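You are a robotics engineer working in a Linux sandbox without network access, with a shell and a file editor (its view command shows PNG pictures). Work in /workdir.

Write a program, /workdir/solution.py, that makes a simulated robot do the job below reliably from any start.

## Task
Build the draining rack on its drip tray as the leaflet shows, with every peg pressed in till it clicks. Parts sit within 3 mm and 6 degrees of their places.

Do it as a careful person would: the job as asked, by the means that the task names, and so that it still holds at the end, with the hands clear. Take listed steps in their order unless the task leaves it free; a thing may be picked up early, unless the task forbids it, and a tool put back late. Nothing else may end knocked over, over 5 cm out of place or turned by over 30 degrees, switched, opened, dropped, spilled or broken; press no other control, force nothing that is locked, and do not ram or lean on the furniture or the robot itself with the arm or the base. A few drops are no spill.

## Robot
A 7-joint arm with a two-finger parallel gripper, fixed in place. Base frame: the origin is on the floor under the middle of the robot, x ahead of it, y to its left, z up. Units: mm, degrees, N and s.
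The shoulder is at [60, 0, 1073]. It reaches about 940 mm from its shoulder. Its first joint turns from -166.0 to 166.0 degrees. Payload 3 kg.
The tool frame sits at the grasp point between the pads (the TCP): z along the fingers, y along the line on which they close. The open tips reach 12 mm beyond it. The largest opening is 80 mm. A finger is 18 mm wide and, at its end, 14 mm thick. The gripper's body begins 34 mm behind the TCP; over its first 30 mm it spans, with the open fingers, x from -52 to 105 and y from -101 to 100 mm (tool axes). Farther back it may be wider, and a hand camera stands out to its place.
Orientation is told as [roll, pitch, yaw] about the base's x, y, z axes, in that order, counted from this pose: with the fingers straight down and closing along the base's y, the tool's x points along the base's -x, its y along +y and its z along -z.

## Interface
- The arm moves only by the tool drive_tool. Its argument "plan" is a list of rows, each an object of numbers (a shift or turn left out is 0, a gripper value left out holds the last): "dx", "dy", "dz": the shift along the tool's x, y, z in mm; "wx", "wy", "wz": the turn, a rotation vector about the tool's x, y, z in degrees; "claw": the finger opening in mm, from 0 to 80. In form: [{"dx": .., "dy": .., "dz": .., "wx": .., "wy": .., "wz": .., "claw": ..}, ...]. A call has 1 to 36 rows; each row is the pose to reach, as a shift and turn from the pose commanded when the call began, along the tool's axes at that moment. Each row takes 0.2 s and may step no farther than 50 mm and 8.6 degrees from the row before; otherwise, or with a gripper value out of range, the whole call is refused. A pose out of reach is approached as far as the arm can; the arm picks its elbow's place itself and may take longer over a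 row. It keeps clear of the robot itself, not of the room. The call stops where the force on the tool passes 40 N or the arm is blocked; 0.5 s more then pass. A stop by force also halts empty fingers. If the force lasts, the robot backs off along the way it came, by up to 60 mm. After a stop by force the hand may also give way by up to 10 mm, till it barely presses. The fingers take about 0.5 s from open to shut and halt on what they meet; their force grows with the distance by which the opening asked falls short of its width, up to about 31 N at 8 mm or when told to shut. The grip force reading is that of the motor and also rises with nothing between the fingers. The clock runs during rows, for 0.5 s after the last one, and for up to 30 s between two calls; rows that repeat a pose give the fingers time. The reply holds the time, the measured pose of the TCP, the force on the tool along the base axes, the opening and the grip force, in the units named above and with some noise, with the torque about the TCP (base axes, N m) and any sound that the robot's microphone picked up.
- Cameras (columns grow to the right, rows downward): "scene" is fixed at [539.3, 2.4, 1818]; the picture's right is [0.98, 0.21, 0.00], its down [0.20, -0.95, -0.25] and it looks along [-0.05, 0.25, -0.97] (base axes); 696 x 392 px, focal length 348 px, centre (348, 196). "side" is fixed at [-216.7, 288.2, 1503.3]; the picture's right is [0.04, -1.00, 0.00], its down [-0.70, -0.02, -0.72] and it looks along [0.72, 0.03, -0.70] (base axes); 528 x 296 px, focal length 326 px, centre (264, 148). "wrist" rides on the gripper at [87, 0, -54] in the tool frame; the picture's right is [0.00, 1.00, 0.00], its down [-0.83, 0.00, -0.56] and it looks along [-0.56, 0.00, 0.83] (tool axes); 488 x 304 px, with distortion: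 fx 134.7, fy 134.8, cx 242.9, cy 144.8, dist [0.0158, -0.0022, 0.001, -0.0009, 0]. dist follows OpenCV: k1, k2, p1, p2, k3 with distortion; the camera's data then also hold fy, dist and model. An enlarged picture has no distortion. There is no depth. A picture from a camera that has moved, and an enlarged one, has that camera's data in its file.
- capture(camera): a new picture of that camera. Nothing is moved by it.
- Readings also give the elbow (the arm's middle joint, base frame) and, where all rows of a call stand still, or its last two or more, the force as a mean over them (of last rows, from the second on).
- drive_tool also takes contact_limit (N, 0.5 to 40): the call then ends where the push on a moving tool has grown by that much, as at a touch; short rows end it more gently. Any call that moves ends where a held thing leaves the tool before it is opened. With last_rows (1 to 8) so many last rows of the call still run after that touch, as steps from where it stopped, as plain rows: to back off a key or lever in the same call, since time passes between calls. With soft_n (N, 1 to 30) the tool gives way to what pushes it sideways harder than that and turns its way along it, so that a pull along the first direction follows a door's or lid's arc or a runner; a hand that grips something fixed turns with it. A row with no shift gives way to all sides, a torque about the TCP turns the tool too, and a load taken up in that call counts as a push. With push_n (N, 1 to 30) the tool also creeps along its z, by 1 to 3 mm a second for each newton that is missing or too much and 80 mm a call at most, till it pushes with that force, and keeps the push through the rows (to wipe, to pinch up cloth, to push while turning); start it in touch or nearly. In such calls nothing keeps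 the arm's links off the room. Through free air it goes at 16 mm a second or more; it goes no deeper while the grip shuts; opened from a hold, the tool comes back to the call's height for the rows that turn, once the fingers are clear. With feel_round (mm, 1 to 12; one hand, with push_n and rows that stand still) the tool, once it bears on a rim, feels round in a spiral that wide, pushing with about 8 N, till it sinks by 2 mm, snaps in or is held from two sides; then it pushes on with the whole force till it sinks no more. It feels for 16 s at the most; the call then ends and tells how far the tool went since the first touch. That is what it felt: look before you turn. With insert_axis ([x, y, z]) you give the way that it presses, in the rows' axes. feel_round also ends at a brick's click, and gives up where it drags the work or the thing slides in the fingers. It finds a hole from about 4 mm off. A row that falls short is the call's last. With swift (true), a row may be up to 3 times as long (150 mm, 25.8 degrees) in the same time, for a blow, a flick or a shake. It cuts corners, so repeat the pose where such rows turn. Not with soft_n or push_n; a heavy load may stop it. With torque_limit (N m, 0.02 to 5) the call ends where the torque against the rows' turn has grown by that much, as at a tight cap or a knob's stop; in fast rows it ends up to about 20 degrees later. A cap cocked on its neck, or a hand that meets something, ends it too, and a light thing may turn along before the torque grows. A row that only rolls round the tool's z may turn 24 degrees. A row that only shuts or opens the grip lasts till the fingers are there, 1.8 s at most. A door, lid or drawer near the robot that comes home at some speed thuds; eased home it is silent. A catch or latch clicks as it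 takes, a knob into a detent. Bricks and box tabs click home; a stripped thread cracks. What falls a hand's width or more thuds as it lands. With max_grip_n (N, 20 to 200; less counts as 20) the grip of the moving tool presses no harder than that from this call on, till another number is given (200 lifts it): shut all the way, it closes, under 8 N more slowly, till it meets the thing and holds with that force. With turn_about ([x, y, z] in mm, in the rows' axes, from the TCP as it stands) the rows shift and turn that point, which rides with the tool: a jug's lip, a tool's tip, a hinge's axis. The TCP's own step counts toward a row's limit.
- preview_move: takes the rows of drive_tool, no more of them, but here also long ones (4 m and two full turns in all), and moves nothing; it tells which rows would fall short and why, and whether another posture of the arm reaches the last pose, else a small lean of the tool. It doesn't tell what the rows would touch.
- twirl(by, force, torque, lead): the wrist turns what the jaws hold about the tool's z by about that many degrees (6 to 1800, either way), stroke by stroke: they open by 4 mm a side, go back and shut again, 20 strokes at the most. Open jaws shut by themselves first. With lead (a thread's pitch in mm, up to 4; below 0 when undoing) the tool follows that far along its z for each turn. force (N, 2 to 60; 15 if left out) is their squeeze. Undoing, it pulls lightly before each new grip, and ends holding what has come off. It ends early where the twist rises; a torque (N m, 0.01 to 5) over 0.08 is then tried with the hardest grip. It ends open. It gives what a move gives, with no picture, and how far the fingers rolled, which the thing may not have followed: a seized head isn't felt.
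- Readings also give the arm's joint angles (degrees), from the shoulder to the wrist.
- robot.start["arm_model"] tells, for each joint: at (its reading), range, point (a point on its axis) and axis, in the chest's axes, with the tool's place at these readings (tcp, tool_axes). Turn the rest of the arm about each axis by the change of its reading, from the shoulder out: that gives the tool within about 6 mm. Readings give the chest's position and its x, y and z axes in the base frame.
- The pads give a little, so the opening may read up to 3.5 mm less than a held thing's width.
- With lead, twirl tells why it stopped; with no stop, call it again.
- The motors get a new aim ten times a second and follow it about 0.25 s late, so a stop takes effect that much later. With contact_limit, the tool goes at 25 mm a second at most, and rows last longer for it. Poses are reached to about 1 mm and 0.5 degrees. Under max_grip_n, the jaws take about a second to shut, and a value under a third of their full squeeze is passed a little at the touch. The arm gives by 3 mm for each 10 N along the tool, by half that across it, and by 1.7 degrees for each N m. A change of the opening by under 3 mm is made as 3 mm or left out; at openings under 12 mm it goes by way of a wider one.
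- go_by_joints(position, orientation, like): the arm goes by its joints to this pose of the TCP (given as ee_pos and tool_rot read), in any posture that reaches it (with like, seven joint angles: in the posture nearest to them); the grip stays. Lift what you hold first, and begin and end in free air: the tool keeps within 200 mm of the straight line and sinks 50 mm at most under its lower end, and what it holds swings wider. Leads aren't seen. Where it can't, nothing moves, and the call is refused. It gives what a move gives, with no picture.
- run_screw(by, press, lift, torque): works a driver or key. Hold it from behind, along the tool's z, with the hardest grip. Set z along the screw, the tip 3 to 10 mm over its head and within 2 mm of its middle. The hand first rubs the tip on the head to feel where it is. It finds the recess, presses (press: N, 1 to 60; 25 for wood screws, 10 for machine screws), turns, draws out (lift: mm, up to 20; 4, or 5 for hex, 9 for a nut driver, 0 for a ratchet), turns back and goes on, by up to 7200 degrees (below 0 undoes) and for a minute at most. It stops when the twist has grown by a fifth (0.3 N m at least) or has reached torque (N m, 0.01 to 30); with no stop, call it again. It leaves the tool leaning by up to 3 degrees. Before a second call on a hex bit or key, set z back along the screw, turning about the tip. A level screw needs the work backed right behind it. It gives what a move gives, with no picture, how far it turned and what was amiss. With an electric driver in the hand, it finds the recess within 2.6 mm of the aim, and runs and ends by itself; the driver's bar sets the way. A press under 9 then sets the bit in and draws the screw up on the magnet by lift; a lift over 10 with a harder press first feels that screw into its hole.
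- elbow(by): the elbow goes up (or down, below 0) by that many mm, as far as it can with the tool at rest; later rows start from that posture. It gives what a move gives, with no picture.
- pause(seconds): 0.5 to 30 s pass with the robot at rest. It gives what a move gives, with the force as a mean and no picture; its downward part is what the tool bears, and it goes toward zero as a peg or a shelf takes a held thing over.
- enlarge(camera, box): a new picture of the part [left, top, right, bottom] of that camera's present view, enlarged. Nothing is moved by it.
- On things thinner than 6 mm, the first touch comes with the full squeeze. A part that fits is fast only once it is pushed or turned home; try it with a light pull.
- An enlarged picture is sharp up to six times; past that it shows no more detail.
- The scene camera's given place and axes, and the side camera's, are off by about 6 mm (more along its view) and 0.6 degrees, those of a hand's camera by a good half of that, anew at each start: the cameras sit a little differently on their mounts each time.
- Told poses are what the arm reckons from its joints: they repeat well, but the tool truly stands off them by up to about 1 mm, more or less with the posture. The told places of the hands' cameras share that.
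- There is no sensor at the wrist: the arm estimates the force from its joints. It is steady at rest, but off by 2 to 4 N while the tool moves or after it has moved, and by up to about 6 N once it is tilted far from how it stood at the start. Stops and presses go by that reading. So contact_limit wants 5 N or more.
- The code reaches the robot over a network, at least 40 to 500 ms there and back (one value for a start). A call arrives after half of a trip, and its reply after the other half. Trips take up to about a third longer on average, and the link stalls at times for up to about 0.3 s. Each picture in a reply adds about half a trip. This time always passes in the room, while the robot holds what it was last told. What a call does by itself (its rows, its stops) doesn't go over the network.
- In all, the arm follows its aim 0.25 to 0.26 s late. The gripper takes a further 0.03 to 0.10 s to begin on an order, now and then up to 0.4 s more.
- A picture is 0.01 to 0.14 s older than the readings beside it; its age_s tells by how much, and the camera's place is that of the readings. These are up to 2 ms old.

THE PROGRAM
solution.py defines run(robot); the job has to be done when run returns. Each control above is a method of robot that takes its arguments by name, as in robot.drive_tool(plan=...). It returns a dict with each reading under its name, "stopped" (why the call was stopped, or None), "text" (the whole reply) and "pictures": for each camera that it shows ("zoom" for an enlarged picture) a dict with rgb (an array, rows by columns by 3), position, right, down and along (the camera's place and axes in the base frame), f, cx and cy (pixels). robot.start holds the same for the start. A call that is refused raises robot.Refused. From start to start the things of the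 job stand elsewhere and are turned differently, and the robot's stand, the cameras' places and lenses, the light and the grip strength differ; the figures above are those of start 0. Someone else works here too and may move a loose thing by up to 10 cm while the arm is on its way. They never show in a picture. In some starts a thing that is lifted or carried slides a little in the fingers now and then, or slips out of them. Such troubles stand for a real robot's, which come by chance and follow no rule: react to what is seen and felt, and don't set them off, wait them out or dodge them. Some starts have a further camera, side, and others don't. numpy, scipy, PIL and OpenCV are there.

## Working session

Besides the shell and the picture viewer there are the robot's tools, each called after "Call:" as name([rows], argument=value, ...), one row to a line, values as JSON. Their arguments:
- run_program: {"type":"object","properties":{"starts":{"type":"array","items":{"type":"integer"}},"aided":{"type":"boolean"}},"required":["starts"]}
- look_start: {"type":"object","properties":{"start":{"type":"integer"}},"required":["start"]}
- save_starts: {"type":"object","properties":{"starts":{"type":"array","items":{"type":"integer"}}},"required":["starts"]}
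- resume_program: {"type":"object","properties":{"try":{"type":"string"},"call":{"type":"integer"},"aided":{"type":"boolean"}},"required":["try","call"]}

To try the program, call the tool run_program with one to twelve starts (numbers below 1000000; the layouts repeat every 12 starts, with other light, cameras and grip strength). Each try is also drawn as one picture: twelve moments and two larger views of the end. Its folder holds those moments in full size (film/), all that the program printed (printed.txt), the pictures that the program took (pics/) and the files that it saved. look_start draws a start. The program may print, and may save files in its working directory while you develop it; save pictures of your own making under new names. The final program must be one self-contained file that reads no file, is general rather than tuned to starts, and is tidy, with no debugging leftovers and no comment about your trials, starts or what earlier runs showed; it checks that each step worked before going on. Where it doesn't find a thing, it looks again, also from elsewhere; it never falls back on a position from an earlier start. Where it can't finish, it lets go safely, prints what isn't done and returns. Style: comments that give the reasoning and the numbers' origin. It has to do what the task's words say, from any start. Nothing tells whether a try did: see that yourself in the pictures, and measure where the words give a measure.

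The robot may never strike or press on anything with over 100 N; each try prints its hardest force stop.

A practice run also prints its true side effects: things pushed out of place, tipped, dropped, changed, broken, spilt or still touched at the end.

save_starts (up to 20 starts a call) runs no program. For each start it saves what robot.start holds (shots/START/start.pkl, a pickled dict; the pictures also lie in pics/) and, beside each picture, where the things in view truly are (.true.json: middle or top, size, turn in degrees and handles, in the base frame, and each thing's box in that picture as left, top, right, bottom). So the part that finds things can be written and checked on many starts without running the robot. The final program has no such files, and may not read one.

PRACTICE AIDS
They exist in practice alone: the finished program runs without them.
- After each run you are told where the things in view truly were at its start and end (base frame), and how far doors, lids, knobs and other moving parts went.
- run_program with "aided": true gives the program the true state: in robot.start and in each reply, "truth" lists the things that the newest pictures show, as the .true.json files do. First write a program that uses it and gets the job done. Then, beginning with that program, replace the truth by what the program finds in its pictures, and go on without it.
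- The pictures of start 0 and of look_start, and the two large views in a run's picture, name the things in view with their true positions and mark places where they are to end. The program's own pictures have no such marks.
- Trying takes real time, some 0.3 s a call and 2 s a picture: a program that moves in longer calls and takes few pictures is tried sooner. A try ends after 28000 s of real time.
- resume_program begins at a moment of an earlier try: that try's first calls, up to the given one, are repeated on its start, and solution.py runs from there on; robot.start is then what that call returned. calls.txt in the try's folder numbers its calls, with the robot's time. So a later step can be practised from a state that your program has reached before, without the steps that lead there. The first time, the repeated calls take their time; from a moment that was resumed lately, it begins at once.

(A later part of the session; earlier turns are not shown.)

Call:
run_program(starts=[18000,18002,18003,18005,18007,18008,18009,18010], aided=true)

```text
start 18000: the program ran to its end; ended at 1016 s after 822 calls; force stops 0; side effects: none; picture: runs/054_start18000/film.png
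truly, at the start (base frame, mm): short bearer middle [463.0, 209.0, 758.0], turned -41.0 degrees; short bearer middle [412.0, 467.0, 758.0], turned -129.0 degrees; peg rail middle [332.0, 516.0, 758.0], turned 45.0 degrees; peg rail middle [227.0, 596.0, 740.0], turned 45.0 degrees; cutlery pot middle [573.0, 44.0, 790.0], turned 45.0 degrees; cutlery divider middle [855.0, -1.0, 799.0], turned -140.0 degrees; plate peg middle [643.0, 49.0, 785.0], turned -45.0 degrees; plate peg middle [682.0, 88.0, 785.0], turned -45.0 degrees; plate peg middle [721.0, 127.0, 785.0], turned -45.0 degrees; plate peg middle [760.0, 166.0, 785.0], turned -45.0 degrees; plate peg middle [679.0, 14.0, 785.0], turned -45.0 degrees; plate peg middle [718.0, 53.0, 785.0], turned -45.0 degrees; plate peg middle [757.0, 92.0, 785.0], turned -45.0 degrees; plate peg middle [796.0, 131.0, 785.0], turned -45.0 degrees; tall glass peg middle [799.0, 205.0, 810.0], turned -45.0 degrees; tall glass peg middle [834.0, 170.0, 810.0], turned -45.0 degrees
truly, at the end (base frame, mm): short bearer middle [600.0, 271.0, 765.0], turned 45.0 degrees; short bearer middle [469.0, 401.0, 765.0], turned -135.0 degrees; peg rail middle [564.0, 366.0, 777.0], turned -45.0 degrees; peg rail middle [505.0, 306.0, 777.0], turned -45.0 degrees; cutlery pot middle [688.0, 245.0, 797.0], turned 56.0 degrees; cutlery divider middle [686.0, 245.0, 810.0], turned -136.0 degrees; plate peg middle [520.0, 410.0, 815.0], turned 28.0 degrees; plate peg middle [579.0, 351.0, 815.0], turned 53.0 degrees; plate peg middle [460.0, 350.0, 815.0], turned -10.0 degrees; plate peg middle [520.0, 291.0, 815.0], turned 32.0 degrees; plate peg middle [549.0, 381.0, 815.0], turned -106.0 degrees; plate peg middle [609.0, 321.0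, 815.0], turned -93.0 degrees; plate peg middle [490.0, 321.0, 815.0], turned 24.0 degrees; plate peg middle [550.0, 262.0, 816.0], turned -176.0 degrees; tall glass peg middle [602.0, 191.0, 817.0], turned -30.0 degrees; tall glass peg middle [635.0, 157.0, 817.0], turned -45.0 degrees
bearer: it is no longer where it was
bearer: it slipped out of the fingers
rail: it slipped out of the fingers
plate peg: it slipped out of the fingers
pot: it slipped out of the fingers
divider: it slipped out of the fingers
The rack is built, and every peg has clicked.

start 18002: the program ran to its end; ended at 1052 s after 751 calls; force stops 0; side effects: none; picture: runs/054_start18002/film.png
truly, at the start (base frame, mm): short bearer middle [396.0, 566.0, 758.0], turned 45.0 degrees; short bearer middle [357.0, 605.0, 758.0], turned 45.0 degrees; peg rail middle [332.0, 658.0, 758.0], turned 45.0 degrees; peg rail middle [233.0, 692.0, 758.0], turned -113.0 degrees; cutlery pot middle [938.0, 231.0, 790.0], turned 151.0 degrees; cutlery divider middle [797.0, 64.0, 799.0], turned -60.0 degrees; plate peg middle [643.0, 191.0, 785.0], turned -45.0 degrees; plate peg middle [682.0, 230.0, 785.0], turned -45.0 degrees; plate peg middle [721.0, 269.0, 785.0], turned -45.0 degrees; plate peg middle [760.0, 308.0, 785.0], turned -45.0 degrees; plate peg middle [679.0, 156.0, 785.0], turned -45.0 degrees; plate peg middle [718.0, 194.0, 785.0], turned -45.0 degrees; plate peg middle [757.0, 233.0, 785.0], turned -45.0 degrees; plate peg middle [796.0, 272.0, 785.0], turned -45.0 degrees; tall glass peg middle [799.0, 346.0, 810.0], turned -45.0 degrees; tall glass peg middle [834.0, 311.0, 810.0], turned -45.0 degrees
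truly, at the end (base frame, mm): short bearer middle [469.0, 541.0, 765.0], turned 45.0 degrees; short bearer middle [599.0, 411.0, 765.0], turned 45.0 degrees; peg rail middle [564.0, 506.0, 777.0], turned 135.0 degrees; peg rail middle [504.0, 446.0, 777.0], turned -45.0 degrees; cutlery pot middle [688.0, 386.0, 797.0], turned -131.0 degrees; cutlery divider middle [688.0, 386.0, 810.0], turned 45.0 degrees; plate peg middle [519.0, 550.0, 815.0], turned -18.0 degrees; plate peg middle [579.0, 491.0, 815.0], turned -48.0 degrees; plate peg middle [460.0, 491.0, 815.0], turned -5.0 degrees; plate peg middle [519.0, 431.0, 815.0], turned 35.0 degrees; plate peg middle [549.0, 521.0, 815.0], turned 15.0 degrees; plate peg middle [608.0, 461.0, 815.0], turned -91.0 degrees; plate peg middle [489.0, 461.0, 815.0], turned -78.0 degrees; plate peg middle [549.0, 401.0, 815.0], turned -64.0 degrees; tall glass peg middle [602.0, 332.0, 817.0], turned -25.0 degrees; tall glass peg middle [636.0, 298.0, 817.0], turned 78.0 degrees
rail: it slipped out of the fingers
pot: it slipped out of the fingers
divider: it slipped out of the fingers
tall peg: it slipped out of the fingers
The rack is built, and every peg has clicked.

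start 18003: the program ran to its end; ended at 1287 s after 852 calls; force stops 0; side effects: none; picture: runs/054_start18003/film.png
truly, at the start (base frame, mm): short bearer middle [396.0, 566.0, 758.0], turned 45.0 degrees; short bearer middle [357.0, 605.0, 758.0], turned 45.0 degrees; peg rail middle [322.0, 702.0, 758.0], turned 30.0 degrees; peg rail middle [358.0, 450.0, 758.0], turned 133.0 degrees; cutlery pot middle [568.0, 213.0, 790.0], turned -14.0 degrees; cutlery divider middle [783.0, 176.0, 799.0], turned -87.0 degrees; plate peg middle [643.0, 191.0, 785.0], turned -45.0 degrees; plate peg middle [682.0, 230.0, 785.0], turned -45.0 degrees; plate peg middle [721.0, 269.0, 785.0], turned -45.0 degrees; plate peg middle [760.0, 308.0, 785.0], turned -45.0 degrees; plate peg middle [679.0, 156.0, 785.0], turned -45.0 degrees; plate peg middle [718.0, 194.0, 785.0], turned -45.0 degrees; plate peg middle [757.0, 233.0, 785.0], turned -45.0 degrees; plate peg middle [796.0, 272.0, 785.0], turned -45.0 degrees; tall glass peg middle [799.0, 346.0, 810.0], turned -45.0 degrees; tall glass peg middle [834.0, 311.0, 810.0], turned -45.0 degrees
truly, at the end (base frame, mm): short bearer middle [600.0, 413.0, 765.0], turned 45.0 degrees; short bearer middle [469.0, 543.0, 765.0], turned 45.0 degrees; peg rail middle [505.0, 448.0, 777.0], turned 135.0 degrees; peg rail middle [564.0, 508.0, 777.0], turned 135.0 degrees; cutlery pot middle [688.0, 387.0, 797.0], turned 131.0 degrees; cutlery divider middle [687.0, 387.0, 810.0], turned -135.0 degrees; plate peg middle [519.0, 553.0, 815.0], turned 58.0 degrees; plate peg middle [579.0, 493.0, 815.0], turned 131.0 degrees; plate peg middle [460.0, 492.0, 815.0], turned 7.0 degrees; plate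 peg middle [520.0, 433.0, 816.0], turned 36.0 degrees; plate peg middle [549.0, 523.0, 815.0], turned 32.0 degrees; plate peg middle [608.0, 464.0, 815.0], turned -105.0 degrees; plate peg middle [490.0, 462.0, 815.0], turned -123.0 degrees; plate peg middle [550.0, 403.0, 815.0], turned -4.0 degrees; tall glass peg middle [602.0, 333.0, 817.0], turned -24.0 degrees; tall glass peg middle [636.0, 299.0, 817.0], turned -68.0 degrees
rail: it slipped out of the fingers
rail: the arm did not get there
pot: it has slid too far in the fingers
divider: it slipped out of the fingers
divider: it is not seen in its place
The rack is built, and every peg has clicked.

start 18005: the program ran to its end; ended at 945 s after 773 calls; force stops 0; side effects: none; picture: runs/054_start18005/film.png
truly, at the start (base frame, mm): short bearer middle [342.0, 250.0, 758.0], turned 143.0 degrees; short bearer middle [251.0, 499.0, 758.0], turned 45.0 degrees; peg rail middle [197.0, 520.0, 758.0], turned 46.0 degrees; peg rail middle [122.0, 624.0, 743.0], turned -136.0 degrees; cutlery pot middle [827.0, 90.0, 790.0], turned -90.0 degrees; cutlery divider middle [801.0, -51.0, 749.0], turned -147.0 degrees; plate peg middle [537.0, 85.0, 785.0], turned -45.0 degrees; plate peg middle [576.0, 124.0, 785.0], turned -45.0 degrees; plate peg middle [615.0, 163.0, 785.0], turned -45.0 degrees; plate peg middle [654.0, 202.0, 785.0], turned -45.0 degrees; plate peg middle [573.0, 49.0, 785.0], turned -45.0 degrees; plate peg middle [612.0, 88.0, 785.0], turned -45.0 degrees; plate peg middle [651.0, 127.0, 785.0], turned -45.0 degrees; plate peg middle [689.0, 166.0, 785.0], turned -45.0 degrees; tall glass peg middle [693.0, 240.0, 810.0], turned -45.0 degrees; tall glass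 peg middle [728.0, 205.0, 810.0], turned -45.0 degrees
truly, at the end (base frame, mm): short bearer middle [363.0, 437.0, 765.0], turned -135.0 degrees; short bearer middle [493.0, 307.0, 765.0], turned 45.0 degrees; peg rail middle [457.0, 402.0, 777.0], turned 135.0 degrees; peg rail middle [398.0, 342.0, 777.0], turned -45.0 degrees; cutlery pot middle [582.0, 281.0, 797.0], turned -82.0 degrees; cutlery divider middle [581.0, 281.0, 810.0], turned 44.0 degrees; plate peg middle [412.0, 447.0, 815.0], turned 21.0 degrees; plate peg middle [472.0, 387.0, 815.0], turned 32.0 degrees; plate peg middle [353.0, 387.0, 815.0], turned -61.0 degrees; plate peg middle [412.0, 328.0, 815.0], turned -118.0 degrees; plate peg middle [442.0, 417.0, 815.0], turned 103.0 degrees; plate peg middle [502.0, 358.0, 815.0], turned -83.0 degrees; plate peg middle [383.0, 357.0, 816.0], turned 48.0 degrees; plate peg middle [442.0, 298.0, 815.0], turned -135.0 degrees; tall glass peg middle [495.0, 226.0, 817.0], turned -19.0 degrees; tall glass peg middle [529.0, 193.0, 817.0], turned -152.0 degrees
plate peg: it slipped out of the fingers
plate peg: it slipped out of the fingers
divider: it slipped out of the fingers
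The rack is built, and every peg has clicked.

start 18007: the program ran to its end; ended at 746 s after 679 calls; force stops 0; side effects: none; picture: runs/054_start18007/film.png
truly, at the start (base frame, mm): short bearer middle [351.0, 293.0, 758.0], turned 140.0 degrees; short bearer middle [244.0, 518.0, 758.0], turned -129.0 degrees; peg rail middle [234.0, 581.0, 758.0], turned 45.0 degrees; peg rail middle [169.0, 673.0, 752.0], turned -145.0 degrees; cutlery pot middle [827.0, 116.0, 790.0], turned -165.0 degrees; cutlery divider middle [666.0, 13.0, 799.0], turned 83.0 degrees; plate peg middle [573.0, 120.0, 785.0], turned -45.0 degrees; plate peg middle [612.0, 159.0, 785.0], turned -45.0 degrees; plate peg middle [651.0, 198.0, 785.0], turned -45.0 degrees; plate peg middle [689.0, 237.0, 785.0], turned -45.0 degrees; plate peg middle [608.0, 85.0, 785.0], turned -45.0 degrees; plate peg middle [647.0, 124.0, 785.0], turned -45.0 degrees; plate peg middle [686.0, 163.0, 785.0], turned -45.0 degrees; plate peg middle [725.0, 202.0, 785.0], turned -45.0 degrees; tall glass peg middle [728.0, 276.0, 810.0], turned -45.0 degrees; tall glass peg middle [764.0, 240.0, 810.0], turned -45.0 degrees
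truly, at the end (base frame, mm): short bearer middle [529.0, 342.0, 765.0], turned -135.0 degrees; short bearer middle [399.0, 472.0, 765.0], turned -135.0 degrees; peg rail middle [494.0, 437.0, 777.0], turned 135.0 degrees; peg rail middle [434.0, 377.0, 777.0], turned -45.0 degrees; cutlery pot middle [617.0, 316.0, 797.0], turned -151.0 degrees; cutlery divider middle [615.0, 316.0, 810.0], turned 135.0 degrees; plate peg middle [449.0, 481.0, 815.0], turned -13.0 degrees; plate peg middle [509.0, 422.0, 815.0], turned 14.0 degrees; plate peg middle [389.0, 421.0, 815.0], turned 1.0 degrees; plate peg middle [449.0, 362.0, 815.0], turned -49.0 degrees; plate peg middle [479.0, 451.0, 815.0], turned -38.0 degrees; plate peg middle [539.0, 392.0, 815.0], turned -101.0 degrees; plate peg middle [419.0, 391.0, 815.0], turned -75.0 degrees; plate peg middle [479.0, 332.0, 815.0], turned -31.0 degrees; tall glass peg middle [531.0, 262.0, 817.0], turned -22.0 degrees; tall glass peg middle [565.0, 228.0, 817.0], turned -64.0 degrees
bearer: it slipped out of the fingers
pot: it slipped out of the fingers
divider: it slipped out of the fingers
The rack is built, and every peg has clicked.

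start 18008: the program ran to its end; ended at 706 s after 465 calls; force stops 0; side effects: rack peg0 on the floor; picture: runs/054_start18008/film.png
truly, at the start (base frame, mm): short bearer middle [431.0, 530.0, 758.0], turned 45.0 degrees; short bearer middle [456.0, 308.0, 758.0], turned -32.0 degrees; peg rail middle [368.0, 622.0, 758.0], turned 45.0 degrees; peg rail middle [277.0, 614.0, 758.0], turned -136.0 degrees; cutlery pot middle [853.0, 163.0, 790.0], turned -14.0 degrees; cutlery divider middle [768.0, 75.0, 799.0], turned 116.0 degrees; plate peg middle [679.0, 156.0, 785.0], turned -45.0 degrees; plate peg middle [718.0, 194.0, 785.0], turned -45.0 degrees; plate peg middle [757.0, 233.0, 785.0], turned -45.0 degrees; plate peg middle [796.0, 272.0, 785.0], turned -45.0 degrees; plate peg middle [714.0, 120.0, 785.0], turned -45.0 degrees; plate peg middle [753.0, 159.0, 785.0], turned -45.0 degrees; plate peg middle [792.0, 198.0, 785.0], turned -45.0 degrees; plate peg middle [831.0, 237.0, 785.0], turned -45.0 degrees; tall glass peg middle [834.0, 311.0, 810.0], turned -45.0 degrees; tall glass peg middle [870.0, 276.0, 810.0], turned -45.0 degrees
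truly, at the end (base frame, mm): short bearer middle [504.0, 507.0, 765.0], turned 45.0 degrees; short bearer middle [634.0, 377.0, 765.0], turned 45.0 degrees; peg rail middle [599.0, 471.0, 777.0], turned -45.0 degrees; peg rail middle [538.0, 412.0, 777.0], turned 135.0 degrees; cutlery pot middle [853.0, 163.0, 790.0], turned -14.0 degrees; cutlery divider middle [768.0, 75.0, 799.0], turned 116.0 degrees; plate peg middle [500.0, 47.0, 6.0], turned -127.0 degrees; plate peg middle [718.0, 194.0, 785.0], turned -45.0 degrees; plate peg middle [757.0, 233.0, 785.0], turned -45.0 degrees; plate peg middle [796.0, 272.0, 785.0], turned -45.0 degrees; plate peg middle [714.0, 120.0, 785.0], turned -45.0 degrees; plate peg middle [753.0, 159.0, 785.0], turned -45.0 degrees; plate peg middle [792.0, 198.0, 785.0], turned -45.0 degrees; plate peg middle [831.0, 237.0, 785.0], turned -45.0 degrees; tall glass peg middle [834.0, 311.0, 810.0], turned -45.0 degrees; tall glass peg middle [870.0, 276.0, 810.0], turned -45.0 degrees
plate peg: it slipped out of the fingers
plate peg: it was not found
plate peg: it was not found
plate peg: it was not found
Stopped: a plate peg could not be brought to its place
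Not in place: 8 x plate peg, 1 x pot, 1 x divider, 2 x tall peg

start 18009: the program ran to its end; ended at 699 s after 555 calls; force stops 0; side effects: none; picture: runs/054_start18009/film.png
truly, at the start (base frame, mm): short bearer middle [395.0, 313.0, 758.0], turned -42.0 degrees; short bearer middle [237.0, 558.0, 758.0], turned 51.0 degrees; peg rail middle [368.0, 552.0, 758.0], turned 45.0 degrees; peg rail middle [329.0, 590.0, 758.0], turned 45.0 degrees; cutlery pot middle [932.0, 62.0, 790.0], turned 120.0 degrees; cutlery divider middle [738.0, -1.0, 799.0], turned -155.0 degrees; plate peg middle [679.0, 85.0, 785.0], turned -45.0 degrees; plate peg middle [718.0, 124.0, 785.0], turned -45.0 degrees; plate peg middle [757.0, 163.0, 785.0], turned -45.0 degrees; plate peg middle [796.0, 202.0, 785.0], turned -45.0 degrees; plate peg middle [714.0, 49.0, 785.0], turned -45.0 degrees; plate peg middle [753.0, 88.0, 785.0], turned -45.0 degrees; plate peg middle [792.0, 127.0, 785.0], turned -45.0 degrees; plate peg middle [831.0, 166.0, 785.0], turned -45.0 degrees; tall glass peg middle [834.0, 240.0, 810.0], turned -45.0 degrees; tall glass peg middle [870.0, 205.0, 810.0], turned -45.0 degrees
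truly, at the end (base frame, mm): short bearer middle [634.0, 306.0, 765.0], turned 45.0 degrees; short bearer middle [505.0, 437.0, 765.0], turned 45.0 degrees; peg rail middle [600.0, 401.0, 777.0], turned -45.0 degrees; peg rail middle [540.0, 342.0, 777.0], turned -45.0 degrees; cutlery pot middle [896.0, 93.0, 790.0], turned 128.0 degrees; cutlery divider middle [738.0, -1.0, 799.0], turned -155.0 degrees; plate peg middle [555.0, 446.0, 815.0], turned 6.0 degrees; plate peg middle [614.0, 386.0, 815.0], turned 49.0 degrees; plate peg middle [495.0, 387.0, 815.0], turned -13.0 degrees; plate peg middle [555.0, 327.0, 815.0], turned -45.0 degrees; plate peg middle [585.0, 416.0, 815.0], turned -125.0 degrees; plate peg middle [644.0, 356.0, 815.0], turned -112.0 degrees; plate peg middle [525.0, 357.0, 815.0], turned -54.0 degrees; plate peg middle [584.0, 298.0, 815.0], turned -58.0 degrees; tall glass peg middle [834.0, 240.0, 810.0], turned -45.0 degrees; tall glass peg middle [870.0, 205.0, 810.0], turned -45.0 degrees
rail: it slipped out of the fingers
pot: it slipped out of the fingers
Stopped: there is no way to take a pot
Not in place: 1 x pot, 1 x divider, 2 x tall peg

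start 18010: the program ran to its end; ended at 1006 s after 874 calls; force stops 0; side effects: none; picture: runs/054_start18010/film.png
truly, at the start (base frame, mm): short bearer middle [361.0, 389.0, 758.0], turned 45.0 degrees; short bearer middle [322.0, 428.0, 758.0], turned 45.0 degrees; peg rail middle [297.0, 481.0, 758.0], turned 45.0 degrees; peg rail middle [258.0, 520.0, 758.0], turned 45.0 degrees; cutlery pot middle [817.0, -59.0, 790.0], turned 60.0 degrees; cutlery divider middle [665.0, -93.0, 799.0], turned -89.0 degrees; plate peg middle [608.0, 14.0, 785.0], turned -45.0 degrees; plate peg middle [647.0, 53.0, 785.0], turned -45.0 degrees; plate peg middle [686.0, 92.0, 785.0], turned -45.0 degrees; plate peg middle [725.0, 131.0, 785.0], turned -45.0 degrees; plate peg middle [643.0, -21.0, 785.0], turned -45.0 degrees; plate peg middle [682.0, 18.0, 785.0], turned -45.0 degrees; plate peg middle [721.0, 57.0, 785.0], turned -45.0 degrees; plate peg middle [760.0, 95.0, 785.0], turned -45.0 degrees; tall glass peg middle [764.0, 170.0, 810.0], turned -45.0 degrees; tall glass peg middle [799.0, 134.0, 810.0], turned -45.0 degrees
truly, at the end (base frame, mm): short bearer middle [434.0, 366.0, 765.0], turned 45.0 degrees; short bearer middle [564.0, 236.0, 765.0], turned 45.0 degrees; peg rail middle [529.0, 331.0, 777.0], turned -45.0 degrees; peg rail middle [470.0, 272.0, 777.0], turned -45.0 degrees; cutlery pot middle [653.0, 210.0, 797.0], turned -34.0 degrees; cutlery divider middle [653.0, 211.0, 810.0], turned -45.0 degrees; plate peg middle [485.0, 375.0, 815.0], turned -1.0 degrees; plate peg middle [544.0, 316.0, 815.0], turned 26.0 degrees; plate peg middle [425.0, 316.0, 815.0], turned 38.0 degrees; plate peg middle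 [484.0, 257.0, 815.0], turned 33.0 degrees; plate peg middle [515.0, 345.0, 815.0], turned -119.0 degrees; plate peg middle [574.0, 286.0, 815.0], turned -92.0 degrees; plate peg middle [455.0, 287.0, 815.0], turned 122.0 degrees; plate peg middle [514.0, 227.0, 815.0], turned -67.0 degrees; tall glass peg middle [600.0, 122.0, 817.0], turned -73.0 degrees; tall glass peg middle [566.0, 156.0, 817.0], turned -40.0 degrees
bearer: it is no longer where it was
plate peg: it slipped out of the fingers
pot: it slipped out of the fingers
divider: it slipped out of the fingers
tall peg: it slipped out of the fingers
The rack is built, and every peg has clicked.
```

```bash
cd /workdir; tail -14 runs/054_start18009/log.txt | cut -c1-190; grep -B3 -A3 "DROP" runs/054_start18008/log.txt | cut -c1-160; grep -B6 -A3 "slid too far" runs/054_start18003/log.txt | cut -c1-190;  grep -B4 -A1 "did not get there\|not seen in its" runs/054_start18003/log.txt | cut -c1-170
```

```text
492   586   see pot False [434.7  50.   20.5] up[-1.0, -0.0, 0.0] s0.47 d0.47 n536 c0.35 ERR[ 15.2   4.2 -18.6] tilt 90/0 v043_pot
502   594   SQUARE [ 29.   4.  29. 119.  -2.  58.   2.] [ 55.   3.   3. 119.  -0.  58.   0.] None
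505   598 cands pot []
509   625   see pot False [ 94.7 244.2   5.5] up[-1.0, -0.0, -0.0] s0.50 d0.51 n345 c0.52 ERR[-87.1 382.1 -33.6] tilt 90/0 v044_pot
517   633   see pot False [-56.5  -2.1  27.4] up[-1.0, -0.0, -0.0] s0.58 d0.57 n763 c0.44 ERR[-368.3  315.4  -11.7] tilt 90/0 v045_pot
525   641   see pot False [-165.2  214.5    5.4] up[-0.97, 0.26, -0.0] s0.63 d0.59 n830 c0.49 ERR[-291.5  545.3  -33.7] tilt 90/0 v046_pot
537   654 cands pot [('0.31', [-40, -145, 29]), ('0.17', [-159, -189, 15]), ('0.15', [-14, -259, 7]), ('0.15', [-76, -193, 23])]
545   686   see pot True [  8.6 235.2   5.7] up[-1.0, 0.0, -0.0] s0.65 d0.60 n796 c0.53 ERR[-154.2  436.7  -33.4] tilt 90/0 v047_pot
548   690   END? pot 0.43 v048_end
552   695   END? pot 1.07 v049_end
553   695 PLAN none
553   695 PLAN none
553   695 TROUBLE ('there is no way to take a pot',) [-150.   178.6  118.3] up[-0.0, 0.0, -1.0] [51.7, 67.7, -7.4, 40.6, 7.2, 72.0, -5.0] ['0.36']
555   699 END real 511 s, cpu 120 s
161   229 BRING plate peg seat 4
165   233   see plate peg True [ 280.2 -125.1   33. ] up[-0.0, -0.0, 1.0] s0.82 d0.76 n255 c0.61 ERR[-1.7  0.4 -0.6] tilt 0/0 v019_platepeg
166   233 PLAN plate peg lean 10>10 grip [-0. -0. 12.] open 36 FINAL [-62.5  42.3  63. ] up[0.0, 0.0, 1.0]
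178   245 DROP plate peg 0.0
178   245        [] z 851.5 F [-0.3, 0.5, -0.1] w 0.0 ['heard: thud, thud']
178   250 TROUBLE ('it slipped out of the fingers',) [173.6 -73.3 100.1] up[-0.17, -0.0, -0.99] [37.7, 30.3, -12.5, 115.0, 12.6, 26.2, -7.4] ['0.83']
183   254   TRAY [0. 0. 0.] ['0.90'] v020_tray
549   858   SQUARE [  6.  12.  22. 125.  -6.  44.  10.] [ 27.  11.   1. 126.   0.  43.   5.] None
552   862   see pot True [ 210.5 -162.6   38. ] up[0.0, -0.0, 1.0] s0.85 d0.85 n954 c0.76 ERR[-0.3 -0.1 -0.9] tilt 0/0 v052_pot
553   862 PLAN pot lean 0>0 grip [ 0.  0. 20.] open 79 FINAL [173.  45.  45.] up[0.0, 0.0, 1.0]
563   874 DROP pot 54.7
566   884   CARRY True [99, 99, 99, 99, 99, 99, 99, 99, 104]
567   884   hold d [22.1  0.  16.5] [ 0. 44. -0.] s0.91 d0.90 fits21 n 159 w 53.8 ERR[ 6.7  2.  -3.2] tilt 44/48 EXP[28.   7.8 13.2] tilt 0/48 v053_hold
567   884 TROUBLE ('it has slid too far in the fingers',) [173.4  44.8 104. ] up[0.0, 0.0, -1.0] [31.4, 48.2, 0.2, 77.9, -0.1, 54.0, 16.6] ['0.41']
573   900   CARRY True [132, 135, 138, 142, 152, 164, 188, 204, 204, 204, 204, 204, 204, 204, 204, 204, 204, 204, 204, 204, 204, 204, 204, 204, 204, 204, 204, 204, 204, 204, 204, 204, 204, 1
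574   900   hold d [ 6.   1.1 -2.1] [ 0.1  0.7 -0.1] s0.78 d0.79 fits21 n 202 w 53.8 ERR[-0.9 -2.1  0.8] tilt 1/3 EXP[-5.7 -5.4  3.4] tilt 0/3 v054_hold
576   902        ['contact_limit'] z 835.6 F [-0.7, -2.6, 1.4] w 53.8 ['TOUCH']
167   289        [] z 887.0 F [-1.0, -0.7, -0.5] w 25.6 ['out of reach, approached as far as the arm can: row 1 (row 1: joint 6 at its end (1 is at the shoulder); short']
168   291        [] z 885.9 F [-0.5, -1.7, 0.5] w 25.6 ['out of reach, approached as far as the arm can: row 1 (row 1: joint 6 at its end (1 is at the shoulder); short']
169   292        [] z 884.6 F [0.4, 1.0, 2.2] w 25.6 ['out of reach, approached as far as the arm can: row 1 (row 1: joint 6 at its end (1 is at the shoulder); short']
170   294        [] z 882.5 F [-1.5, -1.9, 1.3] w 25.6 ['out of reach, approached as far as the arm can: row 1 (row 1: joint 6 at its end (1 is at the shoulder); short']
170   295 TROUBLE ('the arm did not get there',) [-196.7 -132.7  131.4] up[-0.85, -0.01, -0.53] [-6.3, 60.8, 66.1, 143.4, 3.7, -32.8, -70.8] ['0.68']
175   307   CARRY True [132, 121, 121, 121, 121, 121, 121, 121, 121, 119, 115, 110, 106, 101, 96, 91, 86, 81, 76, 71, 67, 65, 59, 57, 57, 58, 57, 48, 47, 46]
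--
711  1101   TRAY [0. 0. 0.] ['0.89'] v068_tray
715  1105   see divider True [172.2  44.1  58. ] up[0.0, -0.0, 1.0] s0.87 d0.88 n346 c0.74 ERR[-0.2  0.2 -0.9] tilt 0/0 yaw -11.3/-12 v069_divider
719  1111   see divider True [171.9  43.5  58.4] up[-0.0, -0.0, 1.0] s0.89 d0.91 n349 c0.77 ERR[-0.8 -0.1 -0.5] tilt 0/0 yaw -11.6/-12 v070_divider
723  1118   see divider True [172.4  44.2  58. ] up[-0.0, -0.0, 1.0] s0.89 d0.91 n349 c0.77 ERR[ 0.1  0.1 -0.9] tilt 0/0 yaw -11.5/-12 v071_divider
723  1118 TROUBLE ('it is not seen in its place',) [225.7  32.6 213.9] up[0.0, 0.01, -1.0] [41.1, 42.1, -19.7, 74.3, 14.6, 65.8, 48.4] ['0.88']
727  1123   TRAY [0. 0. 0.] ['0.89'] v072_tray
```

```bash
cd /workdir; ls; ls bak; wc -l src/*.py
```

```text
__pycache__
bak
dev
pics
runs
shots
solution.py
src
start0
final_043.py
final_050.py
final_054.py
src_016
src_018
src_024
src_041b
src_043
src_050
   360 src/p1_geometry.py
   183 src/p2_arm.py
   280 src/p3_plan.py
   605 src/p4_vision.py
   735 src/p5_job.py
  2163 total
```

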